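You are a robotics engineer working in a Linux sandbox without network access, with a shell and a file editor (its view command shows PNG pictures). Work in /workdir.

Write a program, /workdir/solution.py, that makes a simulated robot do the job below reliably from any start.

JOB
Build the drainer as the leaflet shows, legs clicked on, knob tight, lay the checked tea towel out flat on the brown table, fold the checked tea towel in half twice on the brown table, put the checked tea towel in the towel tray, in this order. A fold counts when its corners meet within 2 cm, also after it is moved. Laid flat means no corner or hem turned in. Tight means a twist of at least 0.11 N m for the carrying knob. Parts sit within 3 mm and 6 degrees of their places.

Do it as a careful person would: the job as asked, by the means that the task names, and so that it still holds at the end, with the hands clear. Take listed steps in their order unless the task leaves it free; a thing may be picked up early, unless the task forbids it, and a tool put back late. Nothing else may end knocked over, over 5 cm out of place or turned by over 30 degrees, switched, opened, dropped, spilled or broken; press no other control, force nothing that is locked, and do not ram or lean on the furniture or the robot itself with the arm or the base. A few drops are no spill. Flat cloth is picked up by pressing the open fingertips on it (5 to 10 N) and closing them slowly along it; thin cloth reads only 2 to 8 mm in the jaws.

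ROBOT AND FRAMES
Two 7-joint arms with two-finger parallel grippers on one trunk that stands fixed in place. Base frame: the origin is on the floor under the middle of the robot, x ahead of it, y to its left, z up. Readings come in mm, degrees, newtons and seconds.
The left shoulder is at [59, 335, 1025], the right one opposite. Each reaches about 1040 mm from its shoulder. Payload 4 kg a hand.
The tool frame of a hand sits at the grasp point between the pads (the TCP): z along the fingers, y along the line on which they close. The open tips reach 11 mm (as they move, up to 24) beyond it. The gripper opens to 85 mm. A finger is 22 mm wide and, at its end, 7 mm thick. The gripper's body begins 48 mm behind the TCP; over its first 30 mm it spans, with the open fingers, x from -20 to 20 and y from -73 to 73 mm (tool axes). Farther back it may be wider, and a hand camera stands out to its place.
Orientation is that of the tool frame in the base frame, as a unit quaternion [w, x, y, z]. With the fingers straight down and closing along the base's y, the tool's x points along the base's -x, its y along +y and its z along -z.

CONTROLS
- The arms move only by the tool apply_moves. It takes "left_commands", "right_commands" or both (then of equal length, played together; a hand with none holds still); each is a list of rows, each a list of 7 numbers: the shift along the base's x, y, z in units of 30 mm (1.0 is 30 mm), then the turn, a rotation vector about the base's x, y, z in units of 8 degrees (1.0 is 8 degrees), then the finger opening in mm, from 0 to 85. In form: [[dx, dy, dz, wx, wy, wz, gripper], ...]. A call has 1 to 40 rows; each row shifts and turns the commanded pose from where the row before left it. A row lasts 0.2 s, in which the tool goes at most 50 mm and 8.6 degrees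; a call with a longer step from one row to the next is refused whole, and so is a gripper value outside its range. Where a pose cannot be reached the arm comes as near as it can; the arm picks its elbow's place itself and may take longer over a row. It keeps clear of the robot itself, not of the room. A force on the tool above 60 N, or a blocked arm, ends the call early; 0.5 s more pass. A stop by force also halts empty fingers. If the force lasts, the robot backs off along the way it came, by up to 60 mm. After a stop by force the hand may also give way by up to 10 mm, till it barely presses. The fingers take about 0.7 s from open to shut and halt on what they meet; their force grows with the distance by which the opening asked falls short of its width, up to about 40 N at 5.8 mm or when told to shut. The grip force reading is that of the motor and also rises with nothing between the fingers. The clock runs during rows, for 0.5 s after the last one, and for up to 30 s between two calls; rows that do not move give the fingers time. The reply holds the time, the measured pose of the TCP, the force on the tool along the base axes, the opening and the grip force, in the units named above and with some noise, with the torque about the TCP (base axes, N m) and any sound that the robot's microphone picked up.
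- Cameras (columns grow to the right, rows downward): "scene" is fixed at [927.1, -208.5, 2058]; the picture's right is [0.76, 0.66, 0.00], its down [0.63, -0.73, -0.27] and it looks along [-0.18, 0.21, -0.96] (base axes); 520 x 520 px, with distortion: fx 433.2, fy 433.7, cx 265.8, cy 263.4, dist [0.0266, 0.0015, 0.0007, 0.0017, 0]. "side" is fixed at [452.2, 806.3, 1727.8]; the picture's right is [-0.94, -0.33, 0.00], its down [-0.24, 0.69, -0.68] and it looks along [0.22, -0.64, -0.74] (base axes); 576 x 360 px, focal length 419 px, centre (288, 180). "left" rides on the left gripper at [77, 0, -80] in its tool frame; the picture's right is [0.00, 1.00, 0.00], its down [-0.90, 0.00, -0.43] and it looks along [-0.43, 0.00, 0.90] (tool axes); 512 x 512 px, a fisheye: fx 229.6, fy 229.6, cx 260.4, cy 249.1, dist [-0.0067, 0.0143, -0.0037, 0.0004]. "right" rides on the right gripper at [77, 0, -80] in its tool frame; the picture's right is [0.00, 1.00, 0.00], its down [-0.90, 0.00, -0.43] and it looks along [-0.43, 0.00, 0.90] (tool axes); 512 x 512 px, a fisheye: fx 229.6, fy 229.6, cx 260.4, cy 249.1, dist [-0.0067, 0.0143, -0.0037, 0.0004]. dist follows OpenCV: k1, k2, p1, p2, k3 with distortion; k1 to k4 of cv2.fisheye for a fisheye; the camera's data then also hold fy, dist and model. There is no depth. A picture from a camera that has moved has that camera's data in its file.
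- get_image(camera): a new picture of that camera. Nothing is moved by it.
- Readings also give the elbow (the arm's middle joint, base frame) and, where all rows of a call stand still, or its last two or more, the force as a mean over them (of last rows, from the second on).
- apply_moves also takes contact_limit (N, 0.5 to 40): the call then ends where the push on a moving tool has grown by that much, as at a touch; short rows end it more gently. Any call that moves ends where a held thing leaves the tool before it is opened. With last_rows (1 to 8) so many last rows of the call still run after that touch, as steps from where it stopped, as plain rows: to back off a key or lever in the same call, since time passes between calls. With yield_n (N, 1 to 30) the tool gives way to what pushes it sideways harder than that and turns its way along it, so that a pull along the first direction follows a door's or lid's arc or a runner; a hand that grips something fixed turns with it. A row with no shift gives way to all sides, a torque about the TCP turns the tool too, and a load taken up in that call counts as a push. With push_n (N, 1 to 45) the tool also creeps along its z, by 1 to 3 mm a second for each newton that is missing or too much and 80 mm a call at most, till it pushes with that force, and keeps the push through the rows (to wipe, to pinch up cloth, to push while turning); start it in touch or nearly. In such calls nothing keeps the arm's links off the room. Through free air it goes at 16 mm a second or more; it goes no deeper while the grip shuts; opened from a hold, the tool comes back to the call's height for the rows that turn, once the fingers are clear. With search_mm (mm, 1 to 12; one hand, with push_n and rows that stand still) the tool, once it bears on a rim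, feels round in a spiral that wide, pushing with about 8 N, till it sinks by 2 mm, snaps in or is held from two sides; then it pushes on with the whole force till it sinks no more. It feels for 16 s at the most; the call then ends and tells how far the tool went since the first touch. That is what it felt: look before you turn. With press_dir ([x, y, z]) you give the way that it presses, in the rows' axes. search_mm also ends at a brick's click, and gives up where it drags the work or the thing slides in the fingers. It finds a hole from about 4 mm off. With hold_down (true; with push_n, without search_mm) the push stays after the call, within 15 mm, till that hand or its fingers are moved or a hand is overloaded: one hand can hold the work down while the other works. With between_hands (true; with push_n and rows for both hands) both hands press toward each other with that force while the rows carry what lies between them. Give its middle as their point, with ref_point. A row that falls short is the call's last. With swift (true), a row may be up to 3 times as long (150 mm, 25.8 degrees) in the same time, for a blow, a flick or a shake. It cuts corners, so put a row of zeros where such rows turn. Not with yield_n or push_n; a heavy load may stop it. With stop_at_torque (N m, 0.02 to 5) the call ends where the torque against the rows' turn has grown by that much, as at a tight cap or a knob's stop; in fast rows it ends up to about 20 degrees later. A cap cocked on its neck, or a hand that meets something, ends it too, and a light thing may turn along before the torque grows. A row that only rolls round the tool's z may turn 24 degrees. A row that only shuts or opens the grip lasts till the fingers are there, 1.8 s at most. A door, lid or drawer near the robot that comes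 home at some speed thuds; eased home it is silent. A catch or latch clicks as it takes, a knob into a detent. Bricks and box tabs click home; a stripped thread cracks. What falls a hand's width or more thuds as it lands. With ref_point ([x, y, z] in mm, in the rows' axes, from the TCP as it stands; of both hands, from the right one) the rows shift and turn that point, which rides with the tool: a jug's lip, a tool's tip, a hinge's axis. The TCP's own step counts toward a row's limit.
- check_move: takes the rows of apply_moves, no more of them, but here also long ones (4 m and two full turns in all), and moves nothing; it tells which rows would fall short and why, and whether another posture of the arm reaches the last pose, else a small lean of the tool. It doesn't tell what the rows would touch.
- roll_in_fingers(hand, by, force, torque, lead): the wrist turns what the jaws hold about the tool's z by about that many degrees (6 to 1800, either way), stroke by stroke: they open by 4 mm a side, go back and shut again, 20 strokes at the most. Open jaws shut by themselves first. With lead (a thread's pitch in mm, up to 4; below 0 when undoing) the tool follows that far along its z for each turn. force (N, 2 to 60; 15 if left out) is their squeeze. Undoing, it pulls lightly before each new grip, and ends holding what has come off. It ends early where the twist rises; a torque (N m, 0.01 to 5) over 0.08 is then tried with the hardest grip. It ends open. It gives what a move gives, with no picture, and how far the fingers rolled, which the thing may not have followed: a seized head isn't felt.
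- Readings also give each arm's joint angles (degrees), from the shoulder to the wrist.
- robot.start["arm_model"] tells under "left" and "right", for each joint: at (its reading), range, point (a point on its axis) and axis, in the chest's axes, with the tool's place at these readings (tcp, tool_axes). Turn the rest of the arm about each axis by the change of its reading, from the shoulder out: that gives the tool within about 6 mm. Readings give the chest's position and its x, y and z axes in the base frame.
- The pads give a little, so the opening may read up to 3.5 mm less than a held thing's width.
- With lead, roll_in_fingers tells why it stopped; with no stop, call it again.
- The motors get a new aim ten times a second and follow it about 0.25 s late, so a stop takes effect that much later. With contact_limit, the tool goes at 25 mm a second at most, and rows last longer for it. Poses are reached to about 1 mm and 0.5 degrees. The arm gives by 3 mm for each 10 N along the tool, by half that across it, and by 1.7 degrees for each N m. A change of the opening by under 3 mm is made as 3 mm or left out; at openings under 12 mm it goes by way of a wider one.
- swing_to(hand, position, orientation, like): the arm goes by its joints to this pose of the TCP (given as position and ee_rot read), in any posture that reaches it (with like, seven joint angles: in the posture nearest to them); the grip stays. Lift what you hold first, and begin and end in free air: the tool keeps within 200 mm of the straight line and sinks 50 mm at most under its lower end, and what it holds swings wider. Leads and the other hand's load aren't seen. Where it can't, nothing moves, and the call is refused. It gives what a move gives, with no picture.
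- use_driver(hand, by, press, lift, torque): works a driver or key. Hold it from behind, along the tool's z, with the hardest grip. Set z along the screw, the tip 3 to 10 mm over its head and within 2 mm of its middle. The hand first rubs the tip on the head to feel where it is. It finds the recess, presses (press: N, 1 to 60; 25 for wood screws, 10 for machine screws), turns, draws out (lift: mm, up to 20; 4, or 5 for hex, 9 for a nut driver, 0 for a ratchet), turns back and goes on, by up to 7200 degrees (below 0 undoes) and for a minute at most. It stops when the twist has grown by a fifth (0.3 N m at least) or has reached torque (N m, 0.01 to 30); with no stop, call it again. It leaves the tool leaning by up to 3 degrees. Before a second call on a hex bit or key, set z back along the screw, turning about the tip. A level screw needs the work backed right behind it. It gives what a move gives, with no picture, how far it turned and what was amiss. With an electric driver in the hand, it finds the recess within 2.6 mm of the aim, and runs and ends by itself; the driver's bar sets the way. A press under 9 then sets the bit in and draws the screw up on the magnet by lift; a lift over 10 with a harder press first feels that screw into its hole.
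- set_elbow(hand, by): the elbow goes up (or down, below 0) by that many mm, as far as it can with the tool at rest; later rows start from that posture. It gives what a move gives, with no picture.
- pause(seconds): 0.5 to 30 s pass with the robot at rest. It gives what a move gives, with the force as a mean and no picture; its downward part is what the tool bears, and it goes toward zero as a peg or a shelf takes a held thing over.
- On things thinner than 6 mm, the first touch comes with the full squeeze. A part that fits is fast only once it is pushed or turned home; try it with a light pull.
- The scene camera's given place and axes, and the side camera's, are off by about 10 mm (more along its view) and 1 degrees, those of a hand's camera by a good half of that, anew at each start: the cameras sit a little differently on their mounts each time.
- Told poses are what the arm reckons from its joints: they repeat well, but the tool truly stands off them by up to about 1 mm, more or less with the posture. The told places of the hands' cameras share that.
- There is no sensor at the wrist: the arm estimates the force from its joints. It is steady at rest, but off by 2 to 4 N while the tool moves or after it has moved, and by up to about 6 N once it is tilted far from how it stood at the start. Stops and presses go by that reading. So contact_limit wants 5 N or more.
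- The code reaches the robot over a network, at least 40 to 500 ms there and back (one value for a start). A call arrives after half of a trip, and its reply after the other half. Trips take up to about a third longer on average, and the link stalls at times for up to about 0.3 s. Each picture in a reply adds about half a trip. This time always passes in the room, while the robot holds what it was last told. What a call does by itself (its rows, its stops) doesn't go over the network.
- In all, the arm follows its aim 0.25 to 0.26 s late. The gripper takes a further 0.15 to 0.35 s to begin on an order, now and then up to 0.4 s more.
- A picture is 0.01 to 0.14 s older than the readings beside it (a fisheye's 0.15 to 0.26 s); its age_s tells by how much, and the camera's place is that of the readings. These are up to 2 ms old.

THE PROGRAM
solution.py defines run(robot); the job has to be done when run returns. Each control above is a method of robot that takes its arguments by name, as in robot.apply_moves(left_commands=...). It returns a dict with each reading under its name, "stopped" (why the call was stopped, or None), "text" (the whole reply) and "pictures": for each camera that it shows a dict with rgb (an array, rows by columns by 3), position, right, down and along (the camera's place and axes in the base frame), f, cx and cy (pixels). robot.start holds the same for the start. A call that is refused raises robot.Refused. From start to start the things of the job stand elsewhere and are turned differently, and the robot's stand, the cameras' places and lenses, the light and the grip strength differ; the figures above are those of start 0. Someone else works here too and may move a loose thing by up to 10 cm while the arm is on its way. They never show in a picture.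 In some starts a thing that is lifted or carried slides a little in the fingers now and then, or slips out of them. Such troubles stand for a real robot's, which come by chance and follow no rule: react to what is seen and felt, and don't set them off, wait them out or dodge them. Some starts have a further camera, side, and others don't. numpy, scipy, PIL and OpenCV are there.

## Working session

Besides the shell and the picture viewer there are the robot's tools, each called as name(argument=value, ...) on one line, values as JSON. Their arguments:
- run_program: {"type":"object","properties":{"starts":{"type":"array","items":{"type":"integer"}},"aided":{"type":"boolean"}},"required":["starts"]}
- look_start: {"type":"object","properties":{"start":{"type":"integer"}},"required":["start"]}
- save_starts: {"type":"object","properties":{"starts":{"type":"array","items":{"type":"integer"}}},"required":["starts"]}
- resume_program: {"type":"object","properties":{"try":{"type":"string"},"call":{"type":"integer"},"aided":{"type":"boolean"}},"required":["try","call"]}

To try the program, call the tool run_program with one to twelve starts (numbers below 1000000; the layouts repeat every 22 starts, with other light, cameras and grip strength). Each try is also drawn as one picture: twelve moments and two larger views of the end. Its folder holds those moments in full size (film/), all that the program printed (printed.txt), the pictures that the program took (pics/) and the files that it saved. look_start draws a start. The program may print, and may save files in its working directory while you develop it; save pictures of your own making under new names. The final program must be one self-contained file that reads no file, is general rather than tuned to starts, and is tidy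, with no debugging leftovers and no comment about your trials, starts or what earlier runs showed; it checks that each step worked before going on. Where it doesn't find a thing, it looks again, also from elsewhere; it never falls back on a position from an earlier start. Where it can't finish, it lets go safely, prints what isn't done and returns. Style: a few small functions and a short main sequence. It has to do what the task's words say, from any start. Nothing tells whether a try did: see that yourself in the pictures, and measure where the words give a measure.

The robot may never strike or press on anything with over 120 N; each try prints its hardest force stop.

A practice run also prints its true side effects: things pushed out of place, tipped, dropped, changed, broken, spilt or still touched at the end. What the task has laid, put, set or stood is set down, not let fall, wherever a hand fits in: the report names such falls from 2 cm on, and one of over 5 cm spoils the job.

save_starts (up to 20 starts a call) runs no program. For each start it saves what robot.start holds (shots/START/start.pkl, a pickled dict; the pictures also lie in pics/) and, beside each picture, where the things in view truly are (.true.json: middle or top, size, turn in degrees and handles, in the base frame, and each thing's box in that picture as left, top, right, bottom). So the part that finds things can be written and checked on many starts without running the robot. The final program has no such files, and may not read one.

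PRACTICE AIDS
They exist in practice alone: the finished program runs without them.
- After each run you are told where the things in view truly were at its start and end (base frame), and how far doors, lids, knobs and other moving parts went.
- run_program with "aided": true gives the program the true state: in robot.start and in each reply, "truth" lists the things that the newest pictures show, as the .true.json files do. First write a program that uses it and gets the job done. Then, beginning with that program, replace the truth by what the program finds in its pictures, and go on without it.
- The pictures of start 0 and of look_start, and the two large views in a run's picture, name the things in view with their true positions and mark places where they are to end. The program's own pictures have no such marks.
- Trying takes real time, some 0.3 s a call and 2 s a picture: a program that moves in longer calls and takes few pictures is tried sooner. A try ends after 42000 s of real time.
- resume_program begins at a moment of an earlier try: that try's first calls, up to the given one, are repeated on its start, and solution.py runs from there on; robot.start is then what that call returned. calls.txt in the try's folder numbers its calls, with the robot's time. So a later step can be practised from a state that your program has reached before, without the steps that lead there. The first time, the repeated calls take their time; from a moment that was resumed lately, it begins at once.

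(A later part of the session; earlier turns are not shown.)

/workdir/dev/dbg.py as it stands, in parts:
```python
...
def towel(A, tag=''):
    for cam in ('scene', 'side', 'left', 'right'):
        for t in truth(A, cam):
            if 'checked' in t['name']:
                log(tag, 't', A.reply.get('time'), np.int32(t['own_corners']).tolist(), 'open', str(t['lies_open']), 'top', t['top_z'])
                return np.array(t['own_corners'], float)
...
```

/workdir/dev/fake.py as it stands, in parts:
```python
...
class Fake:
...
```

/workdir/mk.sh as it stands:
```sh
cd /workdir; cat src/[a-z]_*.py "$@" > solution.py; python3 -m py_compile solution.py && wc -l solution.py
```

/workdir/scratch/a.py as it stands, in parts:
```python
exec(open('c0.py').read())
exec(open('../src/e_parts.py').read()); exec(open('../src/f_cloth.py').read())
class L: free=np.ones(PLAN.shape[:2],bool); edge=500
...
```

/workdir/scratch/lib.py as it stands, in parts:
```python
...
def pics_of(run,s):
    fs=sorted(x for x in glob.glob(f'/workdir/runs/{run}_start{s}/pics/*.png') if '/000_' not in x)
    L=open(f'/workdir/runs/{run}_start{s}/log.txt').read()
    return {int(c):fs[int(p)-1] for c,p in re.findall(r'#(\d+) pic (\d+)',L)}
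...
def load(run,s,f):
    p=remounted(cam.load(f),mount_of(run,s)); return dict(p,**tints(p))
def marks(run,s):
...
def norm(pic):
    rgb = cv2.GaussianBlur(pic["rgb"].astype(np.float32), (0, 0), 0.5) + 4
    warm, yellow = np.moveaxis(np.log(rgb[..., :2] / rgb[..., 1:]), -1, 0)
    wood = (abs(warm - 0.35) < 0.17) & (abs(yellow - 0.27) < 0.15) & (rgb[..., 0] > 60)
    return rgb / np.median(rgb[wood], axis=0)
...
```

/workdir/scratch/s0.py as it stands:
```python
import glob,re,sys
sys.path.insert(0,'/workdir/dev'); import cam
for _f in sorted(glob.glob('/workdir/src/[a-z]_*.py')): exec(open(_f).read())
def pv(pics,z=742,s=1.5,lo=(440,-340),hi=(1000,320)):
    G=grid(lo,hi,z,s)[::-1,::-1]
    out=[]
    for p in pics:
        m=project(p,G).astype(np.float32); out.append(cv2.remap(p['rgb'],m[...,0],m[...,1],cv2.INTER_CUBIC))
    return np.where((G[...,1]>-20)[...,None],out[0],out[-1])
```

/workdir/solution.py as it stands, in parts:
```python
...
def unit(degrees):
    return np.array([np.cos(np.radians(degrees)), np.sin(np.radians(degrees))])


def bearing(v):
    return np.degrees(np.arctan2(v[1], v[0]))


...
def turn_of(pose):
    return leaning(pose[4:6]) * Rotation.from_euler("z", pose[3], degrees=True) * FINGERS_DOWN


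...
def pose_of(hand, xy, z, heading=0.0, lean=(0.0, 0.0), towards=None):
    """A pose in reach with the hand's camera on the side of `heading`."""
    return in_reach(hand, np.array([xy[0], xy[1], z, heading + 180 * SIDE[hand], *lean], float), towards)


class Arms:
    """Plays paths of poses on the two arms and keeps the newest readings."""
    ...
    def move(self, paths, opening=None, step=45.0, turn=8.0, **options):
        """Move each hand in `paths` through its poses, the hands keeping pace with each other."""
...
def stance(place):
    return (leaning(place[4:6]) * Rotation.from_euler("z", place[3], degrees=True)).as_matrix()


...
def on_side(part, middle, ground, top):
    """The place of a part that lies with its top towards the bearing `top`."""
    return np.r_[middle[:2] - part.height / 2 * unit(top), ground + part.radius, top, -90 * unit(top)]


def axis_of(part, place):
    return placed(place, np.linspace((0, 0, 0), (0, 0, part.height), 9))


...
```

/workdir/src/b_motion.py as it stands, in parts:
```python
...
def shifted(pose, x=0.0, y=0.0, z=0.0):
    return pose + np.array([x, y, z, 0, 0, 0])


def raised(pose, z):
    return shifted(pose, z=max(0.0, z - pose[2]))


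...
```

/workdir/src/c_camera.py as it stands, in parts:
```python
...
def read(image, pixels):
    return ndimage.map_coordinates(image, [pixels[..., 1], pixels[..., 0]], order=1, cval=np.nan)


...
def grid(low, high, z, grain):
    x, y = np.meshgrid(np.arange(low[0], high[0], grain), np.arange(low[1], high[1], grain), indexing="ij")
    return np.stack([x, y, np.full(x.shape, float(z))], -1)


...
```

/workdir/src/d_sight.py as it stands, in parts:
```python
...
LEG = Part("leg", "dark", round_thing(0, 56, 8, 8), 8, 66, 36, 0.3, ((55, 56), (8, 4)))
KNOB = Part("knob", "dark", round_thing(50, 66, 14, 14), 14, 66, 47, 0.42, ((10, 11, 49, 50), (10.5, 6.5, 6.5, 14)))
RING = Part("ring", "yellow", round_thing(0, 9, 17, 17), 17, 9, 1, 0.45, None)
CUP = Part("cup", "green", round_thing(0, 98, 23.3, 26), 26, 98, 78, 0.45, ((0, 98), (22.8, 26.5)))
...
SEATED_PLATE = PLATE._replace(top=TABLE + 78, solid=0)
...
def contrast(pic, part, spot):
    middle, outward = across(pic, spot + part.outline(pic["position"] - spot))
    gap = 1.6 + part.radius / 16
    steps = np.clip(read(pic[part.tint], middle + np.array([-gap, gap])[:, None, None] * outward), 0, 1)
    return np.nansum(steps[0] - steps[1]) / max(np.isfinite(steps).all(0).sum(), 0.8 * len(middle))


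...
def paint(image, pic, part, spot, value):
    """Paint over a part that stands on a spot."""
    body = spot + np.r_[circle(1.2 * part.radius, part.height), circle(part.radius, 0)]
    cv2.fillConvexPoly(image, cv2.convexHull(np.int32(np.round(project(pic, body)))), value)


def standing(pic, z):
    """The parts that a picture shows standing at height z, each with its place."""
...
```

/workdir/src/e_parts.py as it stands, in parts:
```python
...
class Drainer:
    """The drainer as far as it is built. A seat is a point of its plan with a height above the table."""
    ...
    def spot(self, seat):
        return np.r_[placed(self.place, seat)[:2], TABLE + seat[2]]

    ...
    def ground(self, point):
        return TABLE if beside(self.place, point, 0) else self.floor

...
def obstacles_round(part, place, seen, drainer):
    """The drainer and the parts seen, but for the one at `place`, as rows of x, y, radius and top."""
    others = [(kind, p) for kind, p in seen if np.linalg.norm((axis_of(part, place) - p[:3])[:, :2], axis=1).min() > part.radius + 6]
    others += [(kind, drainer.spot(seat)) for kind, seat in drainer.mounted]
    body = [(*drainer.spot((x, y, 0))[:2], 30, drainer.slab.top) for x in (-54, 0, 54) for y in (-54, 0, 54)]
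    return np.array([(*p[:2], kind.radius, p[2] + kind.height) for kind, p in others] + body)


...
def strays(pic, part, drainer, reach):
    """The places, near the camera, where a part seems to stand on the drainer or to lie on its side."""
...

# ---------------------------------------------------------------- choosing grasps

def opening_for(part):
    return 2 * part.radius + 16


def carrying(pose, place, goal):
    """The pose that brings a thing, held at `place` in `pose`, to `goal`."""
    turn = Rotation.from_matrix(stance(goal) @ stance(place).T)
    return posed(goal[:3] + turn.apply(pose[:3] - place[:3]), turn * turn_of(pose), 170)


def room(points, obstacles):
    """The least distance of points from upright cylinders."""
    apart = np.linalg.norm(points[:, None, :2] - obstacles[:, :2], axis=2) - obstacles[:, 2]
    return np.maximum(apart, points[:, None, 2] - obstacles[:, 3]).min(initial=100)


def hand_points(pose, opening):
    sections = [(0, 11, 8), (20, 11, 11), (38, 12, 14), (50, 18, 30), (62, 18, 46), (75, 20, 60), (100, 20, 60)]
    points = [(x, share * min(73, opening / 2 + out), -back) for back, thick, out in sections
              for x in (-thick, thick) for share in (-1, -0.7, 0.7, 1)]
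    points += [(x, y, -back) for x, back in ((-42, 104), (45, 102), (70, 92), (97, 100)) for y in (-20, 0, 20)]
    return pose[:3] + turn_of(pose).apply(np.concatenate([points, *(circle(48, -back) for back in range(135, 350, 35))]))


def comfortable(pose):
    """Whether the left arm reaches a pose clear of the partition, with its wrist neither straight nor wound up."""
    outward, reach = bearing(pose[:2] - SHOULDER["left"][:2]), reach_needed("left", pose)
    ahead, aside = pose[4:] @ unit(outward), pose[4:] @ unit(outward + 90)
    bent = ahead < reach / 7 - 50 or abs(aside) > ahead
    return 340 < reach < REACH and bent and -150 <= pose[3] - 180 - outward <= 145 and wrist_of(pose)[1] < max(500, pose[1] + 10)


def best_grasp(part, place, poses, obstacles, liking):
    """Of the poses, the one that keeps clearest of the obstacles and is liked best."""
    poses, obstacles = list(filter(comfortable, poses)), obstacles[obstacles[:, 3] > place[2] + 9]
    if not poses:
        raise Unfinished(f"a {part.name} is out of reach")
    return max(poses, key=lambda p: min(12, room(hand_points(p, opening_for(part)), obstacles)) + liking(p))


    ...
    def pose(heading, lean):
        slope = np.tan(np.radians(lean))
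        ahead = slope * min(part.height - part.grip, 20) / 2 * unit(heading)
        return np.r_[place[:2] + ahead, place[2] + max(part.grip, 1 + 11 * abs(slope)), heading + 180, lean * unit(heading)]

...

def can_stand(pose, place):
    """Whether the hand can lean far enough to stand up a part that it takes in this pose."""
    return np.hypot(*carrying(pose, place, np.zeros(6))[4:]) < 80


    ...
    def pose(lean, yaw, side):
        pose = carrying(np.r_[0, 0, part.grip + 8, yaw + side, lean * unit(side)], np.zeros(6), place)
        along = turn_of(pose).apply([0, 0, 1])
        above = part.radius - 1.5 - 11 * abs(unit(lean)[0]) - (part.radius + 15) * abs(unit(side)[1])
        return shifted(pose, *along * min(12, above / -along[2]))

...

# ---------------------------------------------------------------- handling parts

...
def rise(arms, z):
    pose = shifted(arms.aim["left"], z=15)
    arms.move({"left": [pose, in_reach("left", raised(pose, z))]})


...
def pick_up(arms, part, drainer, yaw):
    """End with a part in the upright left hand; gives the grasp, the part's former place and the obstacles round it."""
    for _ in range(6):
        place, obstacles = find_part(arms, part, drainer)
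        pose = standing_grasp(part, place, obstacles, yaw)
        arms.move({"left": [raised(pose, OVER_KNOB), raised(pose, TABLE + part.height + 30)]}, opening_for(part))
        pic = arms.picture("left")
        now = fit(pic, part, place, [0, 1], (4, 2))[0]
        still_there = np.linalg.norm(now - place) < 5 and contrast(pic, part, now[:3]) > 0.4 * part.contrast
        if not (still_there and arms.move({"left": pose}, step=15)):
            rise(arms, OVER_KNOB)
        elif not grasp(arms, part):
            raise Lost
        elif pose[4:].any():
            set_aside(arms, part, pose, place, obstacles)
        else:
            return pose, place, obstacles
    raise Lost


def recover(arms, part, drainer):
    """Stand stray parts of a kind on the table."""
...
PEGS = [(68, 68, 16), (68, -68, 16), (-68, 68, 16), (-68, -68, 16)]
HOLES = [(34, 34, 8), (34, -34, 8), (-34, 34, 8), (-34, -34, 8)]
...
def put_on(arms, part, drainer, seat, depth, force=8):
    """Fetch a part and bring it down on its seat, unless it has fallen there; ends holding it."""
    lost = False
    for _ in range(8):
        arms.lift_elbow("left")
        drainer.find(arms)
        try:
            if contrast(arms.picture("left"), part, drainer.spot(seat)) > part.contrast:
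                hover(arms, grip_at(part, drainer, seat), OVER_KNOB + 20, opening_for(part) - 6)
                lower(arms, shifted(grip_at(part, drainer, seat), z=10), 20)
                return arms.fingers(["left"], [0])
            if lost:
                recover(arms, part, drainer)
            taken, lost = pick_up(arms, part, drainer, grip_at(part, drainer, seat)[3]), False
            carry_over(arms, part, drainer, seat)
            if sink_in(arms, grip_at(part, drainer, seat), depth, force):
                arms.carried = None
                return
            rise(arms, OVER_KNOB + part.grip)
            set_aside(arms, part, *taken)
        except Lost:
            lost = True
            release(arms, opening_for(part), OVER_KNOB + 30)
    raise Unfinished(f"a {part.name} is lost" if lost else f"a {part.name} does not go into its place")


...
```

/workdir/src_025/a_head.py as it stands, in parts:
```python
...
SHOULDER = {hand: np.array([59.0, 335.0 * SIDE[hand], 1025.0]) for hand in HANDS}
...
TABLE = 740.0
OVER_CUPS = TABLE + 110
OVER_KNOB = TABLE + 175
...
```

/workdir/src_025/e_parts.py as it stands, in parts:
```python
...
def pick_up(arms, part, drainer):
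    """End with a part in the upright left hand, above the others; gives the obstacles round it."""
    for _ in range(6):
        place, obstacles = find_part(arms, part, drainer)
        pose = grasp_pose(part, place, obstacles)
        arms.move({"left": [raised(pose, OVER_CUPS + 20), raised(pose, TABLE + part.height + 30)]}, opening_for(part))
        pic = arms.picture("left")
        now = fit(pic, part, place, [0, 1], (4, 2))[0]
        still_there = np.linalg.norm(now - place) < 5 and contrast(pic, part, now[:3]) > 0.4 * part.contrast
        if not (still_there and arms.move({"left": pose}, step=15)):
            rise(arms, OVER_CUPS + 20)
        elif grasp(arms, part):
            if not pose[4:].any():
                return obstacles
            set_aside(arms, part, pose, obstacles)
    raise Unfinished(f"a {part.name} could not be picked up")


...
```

```bash
cd /workdir && python3 - <<'E'
f='src/e_parts.py'; s=open(f).read()
s=s.replace('[raised(pose, OVER_KNOB), raised(pose, TABLE + part.height + 30)]','[raised(pose, OVER_CUPS + 20), raised(pose, TABLE + part.height + 30)]'); open(f,'w').write(s)
E
cat > scratch/t8.py <<'E'
exec(open('/workdir/scratch/lib.py').read())
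from multiprocessing import Pool
def job(s):
    out=[]; M=marks('025',s); P=pics_of('025',s); base=None
    legs=[m for m in M if m[0]=='leg']+[m for m in M if m[0]=='put_plate_on'][:1]
    row='%d legs'%s
    for k,(t,c,pl) in enumerate(legs):
        D=Drainer(pl); p=load('025',s,P[c]); row+=' |'+' '.join('%.2f'%contrast(p,LEG,D.spot(g)) for g in PEGS)
        for g in PEGS[:k]: paint(p['dark'],p,LEG,D.spot(g),0)
        f=strays(p,LEG,D,120)
        if f: row+=' STRAY'+str(np.int32(f).tolist())
    out.append(row); row='   '
    for k,(t,c,pl) in enumerate([m for m in M if m[0] in('ring','knob','cup')]):
        D=Drainer(pl); D.slab,D.floor=SEATED_PLATE,818; p=load('025',s,P[c])
        row+=' |r%.2f k%.2f '%(contrast(p,RING,D.spot((0,0,78))),contrast(p,KNOB,D.spot((0,0,100))))+(' '.join('%.2f'%contrast(p,CUP,D.spot(g)) for g in HOLES) if k>1 else '')
        for part,g in [(LEG,g) for g in PEGS]+[(RING,(0,0,78)),(KNOB,(0,0,92)),*[(CUP,h) for h in HOLES]][:k]: paint(p[part.tint],p,part,D.spot(g),0)
        f=strays(p,{'ring':RING,'knob':KNOB,'cup':CUP}[t],D,120)
        if f: row+=' STRAY'+str(np.int32(f).tolist())
    out.append(row)
    # regression of standing
    L=open(f'/workdir/runs/025_start{s}/log.txt').read(); n=0;bad=[]
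    for c,old in re.findall(r'#(\d+) pic \d+ left\n(?:.*towel.*\n)?\s*= standing (.*)',L):
        old=[(k,np.array(eval(v))) for k,v in re.findall(r'\((\w+),(\[[^]]*\])\)',old)]; p=load('025',s,P[int(c)]); new=[(k.name,q[:2]) for k,q in standing(p,TABLE)]
        ok=lambda q: q[1]<290 and np.linalg.norm(q-p['position'][:2])<200
        for tag,A,B in (('lost',old,new),('new',new,old)):
            for k,q in A:
                n+=1; d=min([np.linalg.norm(q-r) for j,r in B if j==k] or [99])
                if d>1 and ok(q): bad.append((int(c),tag,k,np.int32(q).tolist(),round(d,1)))
    out.append('    %d %s'%(n,bad)); return '\n'.join(out)
with Pool(4) as p: print('\n'.join(p.map(job,range(201,209))))
E
time python3 scratch/t8.py; nproc
```

```text
201 legs |-0.04 -0.01 0.02 -0.00 |0.53 -0.04 -0.02 0.02 |0.52 0.57 0.01 0.01 |0.52 0.57 0.50 0.01 |0.55 0.54 0.48 0.66
    |r0.00 k-0.05  |r0.00 k-0.04  |r0.00 k-0.05 0.00 0.00 0.00 0.00 |r1.00 k-0.12 0.00 0.00 0.00 0.00 |r0.00 k0.60 0.00 0.00 0.00 -0.02 |r0.01 k0.56 0.80 0.00 -0.06 0.00 |r0.01 k0.41 0.79 0.69 -0.06 0.00 |r0.00 k0.42 0.93 0.63 0.73 -0.03 |r0.00 k-0.00 0.00 0.00 0.00 0.00 |r0.00 k0.00 0.00 0.00 0.00 0.00 |r0.00 k-0.01 0.00 0.00 0.00 0.00
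    298 [(126, 'new', 'leg', [677, 285], 99), (161, 'new', 'leg', [679, 287], 99), (180, 'new', 'leg', [680, 288], 99), (206, 'new', 'leg', [678, 285], 99), (209, 'new', 'leg', [686, 285], 99), (225, 'new', 'leg', [677, 285], 99), (241, 'new', 'leg', [679, 287], 99), (260, 'new', 'knob', [670, 275], np.float64(148.7)), (279, 'new', 'knob', [669, 275], np.float64(147.8)), (282, 'new', 'knob', [659, 277], np.float64(140.0)), (304, 'lost', 'knob', [812, -289], 99), (304, 'new', 'leg', [574, -276], np.float64(30.6)), (304, 'new', 'leg', [597, -276], np.float64(47.7)), (317, 'new', 'knob', [671, 277], np.float64(135.6)), (320, 'new', 'knob', [662, 279], 99)]
202 legs |-0.03 -0.02 -0.04 -0.01 |0.51 -0.02 -0.03 -0.01 |0.50 0.57 -0.02 -0.00 |0.49 0.55 0.50 -0.00 |0.53 0.56 0.50 0.48
    |r0.00 k-0.08  |r1.00 k-0.07  |r0.00 k0.57 0.00 0.00 0.00 -0.02 |r0.00 k0.53 0.68 0.00 -0.03 0.00 |r0.00 k0.43 0.63 0.57 -0.06 0.00 |r0.00 k0.29 0.67 0.61 0.74 -0.05 |r0.00 k-0.00 0.00 0.00 0.00 0.00 |r0.00 k0.00 0.00 0.00 0.00 0.00 |r0.00 k0.02 0.00 0.00 0.00 0.00
    259 [(66, 'lost', 'cup', [760, 250], 99), (154, 'new', 'cup', [761, 248], np.float64(161.7)), (154, 'new', 'leg', [538, 255], 99), (180, 'new', 'leg', [537, 256], 99), (196, 'new', 'leg', [538, 255], 99), (199, 'new', 'leg', [526, 261], 99), (218, 'new', 'leg', [670, 260], 99), (234, 'new', 'leg', [537, 254], 99), (250, 'new', 'leg', [538, 254], 99), (253, 'new', 'knob', [640, 245], np.float64(146.3)), (253, 'new', 'leg', [527, 259], 99), (269, 'new', 'leg', [537, 254], 99), (288, 'new', 'leg', [536, 254], 99), (291, 'new', 'knob', [643, 247], 99), (291, 'new', 'leg', [659, 260], 99)]
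203 legs |-0.06 -0.01 -0.01 -0.06 |0.39 -0.01 0.01 -0.06 |0.40 0.49 -0.01 -0.06 |0.41 0.51 0.43 -0.06 |0.38 0.52 0.46 0.41
    |r0.00 k-0.07  |r1.00 k-0.05  |r0.00 k0.57 0.00 0.00 0.00 -0.02 |r0.00 k0.52 0.49 0.00 -0.06 0.00 |r0.00 k0.37 0.57 0.45 -0.06 0.00 |r0.00 k0.27 0.56 0.65 0.73 -0.03 |r0.00 k0.00 0.00 0.00 0.00 0.00 |r0.00 k0.00 0.00 0.00 0.00 0.00 |r0.00 k-0.00 0.00 0.00 0.00 0.00
    231 []
204 legs |-0.00 -0.03 -0.03 0.00 |0.47 -0.03 -0.01 0.01 |0.47 0.50 -0.02 0.00 |0.48 0.51 0.50 -0.00 |0.51 0.48 0.51 0.59
    |r0.00 k-0.15  |r1.00 k-0.08  |r0.00 k0.60 0.00 0.00 0.00 -0.02 |r0.00 k0.52 0.78 0.00 -0.02 0.00 |r0.00 k0.42 0.73 0.72 -0.02 0.00 |r0.00 k0.33 0.82 0.65 0.66 -0.01 |r0.00 k0.00 0.00 0.00 0.00 0.00 |r0.00 k-0.02 0.00 0.00 0.00 0.00 |r0.00 k0.00 0.00 0.00 0.00 0.00
    325 []
205 legs |-0.03 -0.01 -0.04 -0.00 |-0.02 -0.00 -0.06 0.01 |-0.01 -0.00 -0.06 0.00 |0.59 -0.01 -0.05 -0.00 |0.58 0.60 -0.05 -0.01 |0.58 0.58 0.57 -0.01 |0.60 0.60 0.63 0.68
    |r0.00 k-0.06  |r1.00 k-0.13  |r0.00 k0.67 0.00 0.00 0.00 -0.01 |r0.00 k0.62 0.83 0.00 -0.07 0.00 |r0.00 k0.50 0.81 0.71 -0.06 0.00 |r0.00 k0.37 0.87 0.51 0.73 -0.04 |r0.00 k-0.00 0.00 0.00 0.00 0.00 |r0.00 k0.00 0.00 0.00 0.00 0.00 |r0.00 k-0.00 0.00 0.00 0.00 0.00
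    401 [(164, 'new', 'leg', [537, 273], 99), (164, 'new', 'leg', [664, 274], 99), (174, 'new', 'leg', [664, 274], np.float64(126.9)), (196, 'new', 'leg', [537, 271], 99), (196, 'new', 'leg', [663, 273], 99), (222, 'new', 'leg', [664, 275], np.float64(170.7)), (222, 'new', 'leg', [538, 271], np.float64(162.0)), (222, 'new', 'leg', [523, 289], np.float64(150.5)), (241, 'lost', 'cup', [654, 127], np.float64(1.1)), (241, 'new', 'cup', [653, 127], np.float64(1.1)), (241, 'new', 'leg', [536, 272], 99), (241, 'new', 'leg', [525, 288], 99), (241, 'new', 'leg', [663, 273], 99), (244, 'new', 'leg', [669, 279], 99), (260, 'new', 'leg', [538, 270], 99), (260, 'new', 'leg', [653, 274], 99), (276, 'new', 'leg', [536, 273], 99), (276, 'new', 'leg', [524, 289], 99), (276, 'new', 'leg', [663, 272], 99), (279, 'new', 'leg', [531, 271], np.float64(130.4)), (295, 'new', 'leg', [537, 272], 99), (295, 'new', 'leg', [663, 271], 99), (295, 'new', 'leg', [648, 274], 99), (311, 'new', 'knob', [657, 264], np.float64(122.9)), (311, 'new', 'leg', [537, 272], 99), (314, 'lost', 'knob', [653, 264], np.float64(1.2)), (314, 'new', 'knob', [652, 265], np.float64(1.2)), (314, 'new', 'leg', [534, 274], 99)]
206 legs |-0.02 -0.01 -0.00 0.00 |0.52 0.01 -0.02 0.01 |0.51 0.54 0.02 0.02 |0.51 0.51 0.53 0.02 |0.60 0.57 0.60 0.70
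    |r0.00 k0.01  |r1.00 k-0.12  |r0.00 k0.61 0.00 0.00 0.00 -0.04 |r0.00 k0.51 0.69 0.00 -0.08 0.00 |r0.00 k0.36 0.63 0.66 -0.09 0.00 |r0.00 k0.44 0.75 0.59 0.82 -0.04 |r0.00 k0.00 0.00 0.00 0.00 0.00 |r0.00 k0.00 0.00 0.00 0.00 0.00 |r0.00 k0.00 0.00 0.00 0.00 0.00
    367 [(142, 'lost', 'leg', [540, 284], np.float64(2.3)), (142, 'new', 'leg', [543, 285], np.float64(2.3)), (161, 'lost', 'leg', [543, 286], np.float64(1.5)), (161, 'new', 'leg', [543, 285], np.float64(1.5)), (161, 'new', 'leg', [670, 275], np.float64(128.1)), (187, 'lost', 'leg', [671, 277], np.float64(2.2)), (187, 'new', 'leg', [670, 274], np.float64(2.2)), (206, 'new', 'leg', [671, 275], np.float64(66.0)), (209, 'new', 'leg', [677, 280], 99), (222, 'new', 'leg', [670, 276], np.float64(65.2)), (225, 'new', 'leg', [669, 280], 99), (225, 'new', 'leg', [536, 289], 99), (241, 'new', 'knob', [664, 266], np.float64(149.1)), (257, 'new', 'leg', [543, 285], 99), (257, 'new', 'leg', [668, 272], 99), (260, 'lost', 'leg', [667, 280], np.float64(26.2)), (260, 'new', 'knob', [651, 266], np.float64(143.9)), (260, 'new', 'leg', [536, 285], np.float64(131.2)), (276, 'new', 'leg', [543, 285], 99), (276, 'new', 'leg', [660, 275], 99), (295, 'new', 'leg', [542, 285], 99), (295, 'new', 'leg', [671, 275], 99), (298, 'lost', 'knob', [653, 269], np.float64(3.3)), (298, 'new', 'knob', [652, 266], np.float64(3.3)), (298, 'new', 'leg', [536, 286], 99)]
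207 legs |-0.03 -0.02 -0.02 0.02 |0.61 -0.01 -0.01 0.01 |0.63 0.58 -0.01 0.02 |0.63 0.57 0.62 0.01 |0.63 0.56 0.62 0.75
    |r0.00 k-0.09  |r1.00 k-0.08  |r0.00 k0.69 0.00 0.00 0.00 -0.02 |r0.01 k0.52 0.75 0.00 -0.04 0.00 |r0.00 k0.47 0.71 0.92 -0.04 0.00 |r0.00 k0.36 0.97 0.75 0.78 -0.03 |r0.00 k-0.00 0.00 0.00 0.00 0.00 |r0.00 k0.00 0.00 0.00 0.00 0.00 |r0.00 k0.00 0.00 0.00 0.00 0.00
    299 [(128, 'new', 'leg', [549, 266], np.float64(131.6)), (128, 'new', 'leg', [674, 255], np.float64(183.5)), (128, 'new', 'leg', [536, 286], np.float64(113.4)), (148, 'new', 'leg', [549, 264], np.float64(124.5)), (174, 'new', 'leg', [550, 265], np.float64(123.8)), (177, 'new', 'leg', [678, 254], 99), (193, 'new', 'leg', [549, 265], np.float64(132.8)), (193, 'new', 'leg', [674, 254], np.float64(69.0)), (193, 'new', 'leg', [536, 284], np.float64(138.6)), (212, 'new', 'leg', [548, 265], 99), (212, 'new', 'leg', [533, 286], 99), (228, 'new', 'leg', [548, 265], 99), (228, 'new', 'leg', [535, 286], 99), (231, 'new', 'knob', [656, 248], 99), (231, 'new', 'leg', [672, 261], 99), (231, 'new', 'leg', [541, 269], 99), (231, 'new', 'leg', [540, 289], 99), (247, 'new', 'leg', [548, 267], 99), (247, 'new', 'leg', [533, 286], 99), (266, 'new', 'leg', [548, 265], np.float64(151.5)), (266, 'new', 'leg', [535, 284], np.float64(140.4)), (269, 'new', 'leg', [671, 260], np.float64(27.2)), (269, 'new', 'leg', [541, 270], np.float64(147.9))]
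208 legs |-0.00 -0.03 -0.04 -0.01 |0.60 -0.02 -0.05 -0.01 |0.60 0.62 -0.03 -0.01 |0.59 0.62 0.63 -0.01 |0.61 0.63 0.65 0.71
    |r0.00 k-0.06  |r1.00 k-0.08  |r0.00 k0.77 0.00 0.00 0.00 -0.03 |r0.00 k0.75 0.80 0.00 -0.06 0.00 |r0.00 k0.63 0.78 0.71 -0.06 0.00 |r0.00 k0.42 0.78 0.66 0.66 -0.03 |r0.00 k0.00 0.00 0.00 0.00 0.00 |r0.00 k0.00 0.00 0.00 0.00 0.00 |r0.00 k0.00 0.00 0.00 0.00 0.00
    343 [(129, 'new', 'leg', [555, 287], np.float64(19.7)), (167, 'new', 'leg', [555, 287], np.float64(19.2)), (193, 'new', 'leg', [555, 286], np.float64(19.8)), (212, 'lost', 'leg', [556, 286], np.float64(2.0)), (212, 'new', 'leg', [555, 288], np.float64(2.0)), (228, 'new', 'leg', [555, 287], 99), (247, 'new', 'leg', [555, 288], 99), (263, 'new', 'leg', [555, 286], 99), (266, 'new', 'leg', [550, 288], np.float64(131.9)), (304, 'new', 'leg', [550, 288], np.float64(2.0))]
2
real	2m30.044s
user	4m41.257s
sys	0m1.397s
```

```bash
cd /workdir && sed -i 's/drainer.spot(seat)) > part.contrast:/drainer.spot(seat)) > 0.8 * part.contrast:/' src/e_parts.py && sh mk.sh && cat > scratch/mc3.py <<'E'
import sys,json,io,contextlib,time; sys.path[:0]=['/workdir','/workdir/dev']
import solution as S, fake, numpy as np
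from multiprocessing import Pool
KIND={'drainer leg':S.LEG,'cutlery cup':S.CUP,'carrying knob':S.KNOB,'marker ring':S.RING}
def job(seed):
    r=np.random.default_rng(seed); U=r.uniform; n=seed%22; np.random.seed(seed)
    T=json.load(open(f'/workdir/shots/{n}/pics/000_scene.true.json'))['things']; c=lambda t:(t.get('centre') or t.get('top'))[:2]
    b=[t for t in T if t['name']=='drainer base'][0]; D=S.Drainer(np.r_[c(b),756,U(-10,10),0,0])
    seen=sorted([(KIND[t['name']],np.r_[c(t),740,0,0,0]) for t in T if t['name'] in KIND],key=lambda s:-s[1][1])
    part=[S.LEG,S.LEG,S.CUP,S.CUP,S.KNOB][seed%5]; k=r.integers(4) if part is not S.KNOB else 0
    if part is S.LEG: D.mounted=[(S.LEG,g) for g in S.PEGS[:k]]
    else:
        seen=[s for s in seen if s[0] is S.CUP]; D.slab,D.floor=S.SEATED_PLATE,818; D.place[2]=818
        D.mounted=[(S.LEG,g) for g in S.PEGS]+[(S.BOSS,(0,0,72))]+[(S.KNOB,(0,0,92))]*(part is S.CUP)+[(S.CUP,h) for h in S.HOLES[:k]]
    for _ in range(k+(part is not S.KNOB)): seen.pop([s[0] for s in seen].index(part))
    while True:
        xy=np.array([U(540,740),U(-120,480)]); g=D.ground(np.r_[xy,740]); place=S.on_side(part,xy,g,U(-180,180)); O=S.obstacles_round(part,np.r_[0,0,0,0,0,0.],seen,D); O=O[O[:,3]>place[2]+3]
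        if S.room(S.axis_of(part,place),O)>part.radius+2 and not(xy[0]>700 and xy[1]>220): break
    W=dict(place=place,log=[])
    F=fake.Fake(0,dict(left=np.array((15,22,20,90,-10,68,0.)),right=np.array((15,22,20,90,-10,68,0.))))
    def find(arms,part,D):
        if not W['place'][4:].any() or np.hypot(*W['place'][4:])<3: return None
        arms.move({'left':S.pose_of('left',np.array([545,125.]),935,-22)})
        W['O']=S.obstacles_round(part,W['place'],seen,D); return W['place'],W['O']
    def grasp(arms,part,give=0):
        p=arms.aim['left'].copy(); W['pose']=p+[0,0,1,0,0,0]; O=W['O'][W['O'][:,3]>W['place'][2]+9]
        W['log'].append('G%d/%d r%d'%(np.hypot(*p[4:]),p[3],min(40,S.room(S.hand_points(p,S.opening_for(part)),O)))); S.rise(arms,p[2]+110); return True
    fs=S.__dict__.setdefault('_fs',S.free_spot)
    def free(part,pose,place,O):
        g=fs(part,pose,place,O); R=S.turn_of(g)*S.turn_of(pose).inv(); foot=g[:3]+R.apply(place[:3]-pose[:3]); up=R.apply(S.stance(place)[:,2])
        W['place']=np.r_[foot,0,0,0] if up[2]>.9 else S.on_side(part,foot+up*part.height/2,740,S.bearing(up))
        W['log'].append('%s(%d,%d) %d@%d r%d/%d'%('UP' if up[2]>.9 else 'lay',*foot[:2],np.hypot(*g[4:]),S.bearing(g[4:]),min(40,S.room(S.hand_points(g,S.opening_for(part)),O)),min(40,S.room(S.axis_of(part,W['place']),O)-part.radius))); return g
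    S.find_stray=find; S.grasp=grasp; S.free_spot=free
    buf=io.StringIO()
    with contextlib.redirect_stdout(buf):
        A=S.Arms(F); A.move({'left':S.pose_of('left',D.place[:2]-70*S.unit(-30),935,-30)})
        try: S.recover(A,part,D)
        except Exception as e: W['log'].append('EXC '+repr(e))
    q=np.int32(F.q['left']); notes=set(x for l in buf.getvalue().split('\n') for x in __import__('re').findall(r"'left ([^']*)': (-?\d+)",l))
    N={}
    for a,v in notes: N[a]=max(N.get(a,-1e9),int(v))
    N.pop('LOW',0)
    return '%d %s(%d,%d,%d) top%d: %s %s %s'%(seed,part.name,*xy,g,place[3],' '.join(W['log']),'FLIP'+str(q.tolist()) if q[5]<0 or abs(q[4])>90 else '',N or '')
with Pool(2) as p: print('\n'.join(p.map(job,range(int(sys.argv[1]),int(sys.argv[2])))))
E
time python3 scratch/mc3.py 0 60
```

```text
1388 solution.py
0 leg(548,-110,740) top112: G0/112 r7 lay(582,53) 0@0 r14/27 G0/79 r14 lay(582,53) 0@0 r14/27 G0/79 r14 lay(582,53) 0@0 r14/27 G0/79 r14 lay(582,53) 0@0 r14/27 G0/79 r14 lay(582,53) 0@0 r14/27 G0/79 r14 lay(582,53) 0@0 r14/27  
1 leg(624,376,748) top-32: G14/147 r12 UP(574,240) 74@40 r40/40  
2 cup(685,-7,740) top-160: G29/19 r17 UP(602,-12) 59@40 r40/40  
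3 cup(626,167,740) top-122: G29/57 r36 UP(616,114) 59@-120 r40/40  
4 knob(642,465,740) top-150: G0/209 r-19 lay(579,6) 0@0 r40/40 G14/80 r40 UP(602,-12) 75@19 r40/39  
5 leg(616,125,740) top-163: G14/16 r-3 UP(686,183) 75@-80 r15/32  
6 leg(666,284,740) top-61: G29/118 r-2 lay(541,2) 29@54 r32/28 G30/235 r32 lay(541,2) 29@55 r32/28 G14/54 r13 lay(541,-11) 14@55 r23/36 G29/234 r26 lay(541,2) 29@54 r32/28 G30/235 r32 lay(541,2) 29@55 r32/28 G15/235 r13 lay(541,-11) 14@55 r23/36  
7 cup(695,15,740) top-71: G15/108 r-12 lay(680,204) 14@-99 r40/40 G40/259 r18 UP(658,100) 50@-99 r40/40  
8 cup(618,142,740) top-45: G15/134 r18 lay(596,204) 15@-99 r40/40 G14/79 r26 UP(630,184) 75@40 r40/40  
9 knob(683,429,818) top129: G17/308 r40 UP(602,29) 74@29 r40/40  
10 leg(567,293,748) top123: G29/303 r40 UP(560,29) 59@39 r35/40  
11 leg(725,-77,740) top-133: G26/223 r14 lay(578,225) 26@-70 r33/40 G44/235 r13 UP(658,226) 45@-100 r27/40  
12 cup(577,-12,740) top-54: G0/125 r40 lay(680,190) 0@0 r40/40 G14/80 r40 UP(630,57) 75@19 r40/40  
13 cup(702,36,740) top-152: G14/27 r40 UP(630,57) 75@20 r40/40  
14 knob(612,301,818) top129: G14/309 r3 UP(630,198) 75@40 r40/40  
15 leg(631,465,748) top101: G15/281 r8 lay(596,193) 14@79 r39/40 G29/260 r32 UP(644,184) 59@-60 r40/40  {'ELBOW y': 638}
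16 leg(558,88,740) top43: G10/43 r4 lay(568,67) 10@-10 r18/29 G0/79 r11 lay(568,207) 0@0 r14/28 G45/79 r29 UP(588,240) 44@-80 r31/35  
17 cup(630,431,818) top113: G30/293 r23 lay(551,-88) 29@80 r40/40 G41/76 r13 UP(602,-11) 50@49 r40/39  
18 cup(596,-70,740) top169: G0/169 r17 lay(677,135) 0@0 r25/21 G14/260 r6 UP(574,-39) 75@39 r40/38  
19 knob(725,44,740) top-158: G45/201 r4 UP(616,30) 45@40 r40/40  
20 leg(564,193,740) top-32: G15/147 r26 lay(541,44) 15@54 r25/37 G14/235 r8 UP(588,72) 75@19 r40/40  
21 leg(736,134,740) top-139: G17/39 r10 lay(578,211) 17@-92 r40/40 G39/235 r25 UP(588,226) 50@40 r40/40  
22 cup(550,213,740) top38: G30/218 r-1 lay(643,115) 29@55 r40/40 G14/235 r14 UP(685,198) 75@59 r40/40  
23 cup(565,-51,740) top55: G31/237 r12 lay(657,157) 31@38 r40/40 G14/234 r14 UP(644,226) 74@40 r40/40  
24 knob(557,325,818) top115: G29/295 r21 UP(602,1) 60@39 r40/40  
25 leg(583,100,740) top-179: G14/180 r14 lay(569,142) 15@54 r40/40 G0/54 r19 lay(555,114) 0@0 r40/40 G17/233 r13 UP(602,184) 75@30 r40/40  
26 leg(553,307,748) top112: G29/292 r40 UP(574,128) 60@-80 r40/40  
27 cup(598,446,818) top-34: G29/145 r-11 UP(658,226) 60@40 r40/40  
28 cup(643,253,740) top-173: G14/186 r11 lay(728,280) 14@-125 r40/40 G14/54 r11 UP(672,240) 75@39 r40/40  
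29 knob(565,-107,740) top-38: G9/141 r13 lay(579,90) 9@-9 r40/40 G14/80 r20 UP(616,30) 75@20 r39/40  
30 leg(558,235,740) top101: G14/281 r40 UP(574,-39) 75@40 r40/40  
31 leg(547,-89,740) top-116: G14/63 r40 UP(560,-40) 74@39 r37/38  
32 cup(615,73,740) top67: G29/247 r40 UP(686,212) 59@79 r40/40  
33 cup(580,189,740) top-92: G14/87 r40 UP(630,58) 75@20 r40/40  
34 knob(714,25,740) top54: G10/54 r0 lay(554,95) 9@-10 r35/40 G14/259 r8 UP(587,-40) 75@39 r40/40  
35 leg(540,151,740) top146: G9/146 r8 lay(554,193) 9@-10 r22/25 G29/260 r16 UP(560,226) 60@39 r40/40  
36 leg(642,201,740) top135: G0/135 r2 lay(554,-58) 0@0 r24/22 G14/260 r8 UP(560,-11) 75@39 r33/40  
37 cup(630,468,818) top-156: G0/203 r0 lay(714,252) 0@0 r40/40 G14/54 r40 UP(630,58) 75@19 r40/40  
38 cup(684,260,740) top155: G26/158 r17 lay(677,163) 26@25 r40/40 G30/260 r40 lay(677,163) 29@80 r40/40 G0/79 r40 lay(677,163) 0@0 r40/40 G0/260 r23 lay(657,157) 0@0 r40/40 G14/234 r29 UP(686,240) 75@39 r40/40  
39 knob(647,-38,740) top-69: G15/110 r1 lay(579,-7) 14@-99 r40/40 G14/80 r40 UP(602,15) 75@19 r40/40  
40 leg(724,165,740) top-58: G30/121 r-4 lay(691,244) 29@-99 r35/32 G15/79 r16 lay(704,253) 14@-125 r31/29 G15/54 r35 lay(704,253) 14@-125 r31/29 G0/235 r21 lay(718,267) 0@0 r24/27 G0/54 r26 lay(680,179) 0@0 r35/32 G40/79 r40 UP(560,-40) 49@59 r32/40  
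41 leg(565,376,748) top125: G14/305 r7 UP(574,240) 75@39 r40/40  
42 cup(565,150,740) top-46: G14/133 r40 UP(630,58) 75@20 r40/40  
43 cup(584,331,818) top-85: G45/274 r40 UP(672,156) 45@-80 r40/40  
44 knob(591,123,740) top168: G0/168 r-8 lay(569,2) 0@0 r40/40 G14/234 r13 UP(630,58) 75@19 r40/40  
45 leg(692,367,748) top3: G15/183 r3 lay(541,-53) 14@54 r23/34 G15/235 r23 lay(541,-53) 14@54 r23/34 G14/55 r23 lay(541,-53) 14@54 r23/34 G15/235 r23 lay(541,-53) 14@54 r23/34 G15/235 r23 lay(541,-53) 14@55 r23/34 G29/235 r22 lay(593,272) 29@-99 r26/31  
46 leg(594,253,740) top156: G21/156 r15 lay(565,6) 21@-10 r20/24 G31/82 r16 UP(560,212) 59@-70 r39/35  {'ELBOW y': 648}
47 cup(633,-57,740) top168: G0/168 r22 lay(714,224) 0@0 r40/40 G39/235 r40 UP(644,128) 50@-120 r40/40  
48 cup(642,296,818) top54: G14/234 r9 UP(630,169) 74@40 r40/40  
49 knob(658,115,740) top44: G44/36 r5 UP(560,-40) 50@38 r40/40  
50 leg(649,464,748) top-94: G29/85 r15 UP(588,2) 60@20 r40/39  
51 leg(583,363,748) top83: G14/83 r20 lay(541,170) 14@54 r20/34 G30/235 r20 lay(541,114) 29@54 r27/40 G29/235 r27 lay(541,114) 29@54 r27/40 G29/235 r27 lay(541,114) 29@55 r27/40 G29/235 r27 lay(541,114) 29@54 r27/40 G29/235 r27 lay(541,114) 29@54 r27/40  
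52 cup(733,118,740) top-174: G21/185 r9 lay(694,218) 21@-10 r40/38 G15/79 r28 lay(714,224) 14@-124 r40/40 G14/54 r23 UP(658,198) 75@40 r40/40  
53 cup(673,371,818) top68: G14/248 r40 UP(672,170) 74@59 r40/40  
54 knob(557,153,740) top60: G15/240 r12 lay(541,2) 14@54 r40/40 G14/235 r11 UP(616,128) 75@39 r40/40  
55 leg(553,174,740) top-58: G0/301 r6 lay(648,267) 0@0 r17/18 G14/54 r8 UP(630,44) 75@19 r19/40  
56 leg(621,334,748) top120: G14/300 r18 UP(559,212) 75@39 r37/40  
57 cup(708,84,740) top-38: G15/141 r40 lay(694,218) 15@-99 r40/40 G14/80 r40 UP(630,57) 75@19 r40/40  
58 cup(588,5,740) top124: G14/124 r39 lay(663,107) 14@79 r40/40 G0/79 r39 lay(663,107) 0@0 r40/40 G14/79 r40 lay(663,107) 14@79 r40/40 G0/259 r23 lay(649,51) 0@0 r40/40 G14/259 r21 UP(630,212) 75@80 r40/40  
59 knob(705,-49,740) top-44: G15/135 r12 lay(607,258) 14@-99 r40/40 G14/79 r10 UP(602,-11) 75@19 r40/40  
real	0m22.913s
user	0m41.743s
sys	0m0.248s
```

```bash
cd /workdir && python3 - <<'E'
f='src/e_parts.py'; s=open(f).read()
a=s.index('def can_stand('); b=s.index('# ---------------------------------------------------------------- handling parts')
s=s[:a]+'''def lean_to_stand(pose, place):
    """How far the hand has to lean to stand up a part that it takes in this pose."""
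    return np.hypot(*carrying(pose, place, np.zeros(6))[4:])


def slanted(part, place, lean, yaw, side=0):
    """The grasp of a lying part that turns into this lean and yaw when the part stands."""
    pose = carrying(np.r_[0, 0, part.grip + 8, yaw + side, lean * unit(side)], np.zeros(6), place)
    along = turn_of(pose).apply([0, 0, 1])
    spare = part.radius - 1.5 - 11 * abs(unit(lean)[0]) - (part.radius + 15) * abs(unit(side)[1])
    return shifted(pose, *along * min(12, spare / -along[2]))


def lying_grasp(part, place, obstacles):
    """A grasp of a part on its side, if possible slanting towards its foot."""
    def liking(pose):
        lean = lean_to_stand(pose, place)
        return 7 * (lean < MOST_LEAN) - abs(lean - 58) / 15 - abs(pose[4:] @ unit(place[3] + 90)) / 2 - np.random.rand()

    holds = (45, 0), (52, 0), (60, 180), (75, 180), (90, 0), (90, 180), (105, 0), (105, 180), (120, 180)
    poses = [slanted(part, place, *hold, side) for hold in holds for side in (0, 10, -10, 22, -22)]
    return best_grasp(part, place, poses, obstacles, liking)


def free_spot(part, pose, place, obstacles):
    """The pose that puts a part, taken at `place` in `pose`, on the table: upright, or else lying ready for a slanted grasp."""
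    if lean_to_stand(pose, place) < MOST_LEAN:
        goals = [(np.r_[0, 0, TABLE, yaw, 0, 0], []) for yaw in range(0, 360, 20)]
    else:
        sides = [on_side(part, np.zeros(2), TABLE, top) for top in range(0, 360, 20)]
        goals = [(goal, [slanted(part, goal, *hold)]) for goal in sides for hold in ((45, 0), (60, 180))]
    spots = [spot for spot in grid((560, -40), (710, 250), 0, 14).reshape(-1, 3)
             if np.linalg.norm(spot[:2] - SHOULDER["left"][:2]) < 650]
    options = []
    for goal, later in goals:
        poses = [carrying(pose, place, goal), *later]
        hand, axis = np.concatenate([hand_points(p, opening_for(part)) for p in poses]), axis_of(part, goal)
        for spot in spots:
            clear = min(30, room(hand + spot, obstacles), room(axis + spot, obstacles) - part.radius)
            merit = clear - max(0, 630 - spot[0]) / 8 - abs(poses[0][3] - pose[3]) / 40
            options.append((merit, [shifted(p, *spot) for p in poses]))
    return next(poses[0] for _, poses in sorted(options, key=lambda option: -option[0]) if all(map(comfortable, poses)))


'''+s[b:]
s=s.replace("max(500, pose[1] + 10)","max(430, pose[1] + 10)")
s=s.replace('''# ---------------------------------------------------------------- choosing grasps
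''','''# ---------------------------------------------------------------- choosing grasps

MOST_LEAN = 80

''')
open(f,'w').write(s)
E
sh mk.sh; time python3 scratch/mc3.py 0 240 > scratch/mc3.txt; grep -c . scratch/mc3.txt; for k in 0 1 2 3; do echo lays $k: $(awk -v k=$k '{n=gsub(/lay\(/,"")} n==k' scratch/mc3.txt | wc -l); done; grep "EXC\|FLIP\|{\|r-[0-9][0-9]\|lay.*lay" scratch/mc3.txt | cut -c1-220
```

```text
1401 solution.py
240
lays 0: 126
lays 1: 113
lays 2: 1
lays 3: 0
4 knob(642,465,740) top-150: G0/209 r-19 lay(599,149) 0@0 r32/40 G38/220 r40 UP(602,-11) 52@59 r29/39  
6 leg(666,284,740) top-61: G14/118 r-11 UP(588,-26) 75@19 r30/40  
7 cup(695,15,740) top-71: G15/108 r-12 lay(638,218) 14@-99 r40/31 G38/260 r40 UP(630,30) 52@-100 r37/39  
22 cup(550,213,740) top38: G26/221 r2 UP(630,71) 75@41 r31/40  {'lim6': 117}
27 cup(598,446,818) top-34: G29/145 r-11 UP(630,198) 60@40 r35/40  
80 leg(664,59,740) top14: G0/14 r-12 lay(591,-14) 0@0 r24/26 G38/200 r40 UP(587,-11) 51@59 r26/30  
94 knob(697,313,740) top-163: G43/188 r-12 UP(616,155) 52@37 r32/38  
101 leg(696,234,740) top-74: G14/105 r-18 UP(588,225) 75@40 r28/40  
110 leg(682,181,740) top-93: G29/86 r-13 UP(588,86) 60@19 r33/40  
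138 cup(556,273,740) top-50: G29/129 r40 UP(658,184) 60@-59 r32/40  {'ELBOW y': 612}
139 knob(729,-67,740) top97: G45/97 r-11 UP(616,72) 45@40 r28/28  
145 leg(714,5,740) top137: G21/137 r-18 lay(579,-72) 22@9 r16/13 G29/280 r18 UP(616,71) 59@39 r23/28  
152 cup(549,203,740) top15: G29/195 r40 UP(630,184) 59@39 r39/40  {'lim6': 116}
153 cup(562,393,818) top-42: G45/317 r-5 UP(630,100) 45@-80 r39/40  {'lim6': 117, 'MISS': 5}
158 cup(568,395,818) top7: G14/187 r-5 UP(587,-39) 75@19 r40/40  {'lim6': 114}
159 knob(655,96,740) top-75: G30/104 r-11 lay(688,268) 29@-120 r2/13 G45/239 r8 UP(588,-39) 45@59 r33/30  
166 leg(674,141,740) top-126: G45/233 r-11 UP(574,198) 45@-60 r31/36  
194 knob(713,37,740) top-6: G30/173 r-13 lay(621,230) 29@-99 r17/17 G15/80 r12 lay(591,-28) 14@-160 r26/32 G29/20 r40 UP(588,-40) 60@40 r37/40  
205 leg(704,-5,740) top-29: G30/150 r-17 lay(565,53) 29@99 r10/20 G44/100 r13 UP(588,170) 44@39 r29/40  
211 leg(696,-38,740) top158: EXC Unfinished('a leg is out of reach')  
221 leg(715,59,740) top-107: G49/261 r-12 UP(602,-12) 44@21 r32/40  
222 cup(684,399,818) top142: G17/321 r-13 UP(615,2) 74@49 r37/34  
real	1m31.374s
user	2m52.874s
sys	0m0.443s
```

```bash
cd /workdir && python3 - <<'E'
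f='src/e_parts.py'; s=open(f).read()
a=s.index('def lean_to_stand('); b=s.index('def slanted(')
s=s[:a]+'''def camera_height(pose):
    return pose[2] + turn_of(pose).apply([97, 0, -100])[2]


def can_stand(pose, place):
    """Whether the hand can lean far enough to stand up a part that it takes in this pose."""
    upright = carrying(pose, place, np.zeros(6))
    return np.hypot(*upright[4:]) < 80 and camera_height(upright) > 28


'''+s[b:]
a=s.index('    def liking(pose):\n        lean = lean_to_stand'); b=s.index('    return best_grasp(part, place, poses, obstacles, liking)')
s=s[:a]+'''    def liking(pose):
        slant, side = -pose[4:] @ unit(place[3]), pose[4:] @ unit(place[3] + 90)
        return 7 * can_stand(pose, place) - abs(slant - 32) / 15 - abs(side) / 2 - np.random.rand()

    poses = [slanted(part, place, lean, yaw, side)
             for lean in (45, 52, 60, 75, 90, 105, 120) for yaw in (0, 180) for side in (0, 10, -10, 22, -22)]
    poses = [pose for pose in poses if camera_height(pose) > place[2] + 15]
'''+s[b:]
s=s.replace("if lean_to_stand(pose, place) < MOST_LEAN:","if can_stand(pose, place):").replace("MOST_LEAN = 80\n\n","")
s=s.replace("bent = ahead < reach / 7 - 50 or abs(aside) > ahead","bent = -20 < ahead < max(reach / 7 - 50, abs(aside))")
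open(f,'w').write(s)
E
sh mk.sh; time python3 scratch/mc3.py 0 300 > scratch/mc3.txt; for k in 0 1 2 3; do echo lays $k: $(awk -v k=$k '{n=gsub(/lay\(/,"")} n==k' scratch/mc3.txt | wc -l); done; grep -c "r-[0-9][0-9]" scratch/mc3.txt; grep "EXC\|FLIP\|{\|lay.*lay" scratch/mc3.txt | cut -c1-220
```

```text
1405 solution.py
lays 0: 151
lays 1: 148
lays 2: 1
lays 3: 0
20
55 leg(553,174,740) top-58: G0/301 r6 lay(554,179) 0@0 r27/25 G37/260 r37 UP(616,198) 51@-59 r33/36  {'ELBOW y': 610}
81 leg(640,159,740) top-144: G37/35 r-1 UP(588,198) 52@-59 r34/40  {'ELBOW y': 628}
105 leg(559,184,740) top-37: G15/142 r12 lay(585,247) 15@-140 r13/10 G37/39 r17 UP(602,198) 51@-60 r29/38  {'ELBOW y': 624}
153 cup(562,393,818) top-42: G39/321 r-5 UP(630,86) 52@-70 r34/39  {'lim6': 117}
158 cup(568,395,818) top7: G14/187 r-5 UP(587,-39) 75@19 r40/40  {'lim6': 114}
185 leg(576,-105,740) top-70: G9/109 r11 lay(585,233) 9@-50 r19/22 G37/39 r17 UP(588,198) 52@-59 r31/40  {'ELBOW y': 630}
194 knob(713,37,740) top-6: G30/173 r-13 lay(621,230) 29@-99 r17/17 G15/80 r12 lay(591,-28) 14@-160 r26/32 G37/200 r40 UP(588,-26) 51@59 r36/31  
206 leg(561,388,748) top129: G0/309 r38 lay(565,151) 0@0 r28/35 G37/280 r40 UP(616,197) 52@-59 r31/38  {'ELBOW y': 608}
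215 leg(715,79,740) top-64: G30/115 r0 lay(613,-18) 30@-139 r1/28 G37/40 r16 UP(602,198) 51@-59 r18/35  {'ELBOW y': 620}
251 leg(590,-3,740) top-128: G37/51 r21 UP(588,198) 52@-60 r31/40  {'ELBOW y': 627}
real	2m3.326s
user	3m55.333s
sys	0m0.540s
```

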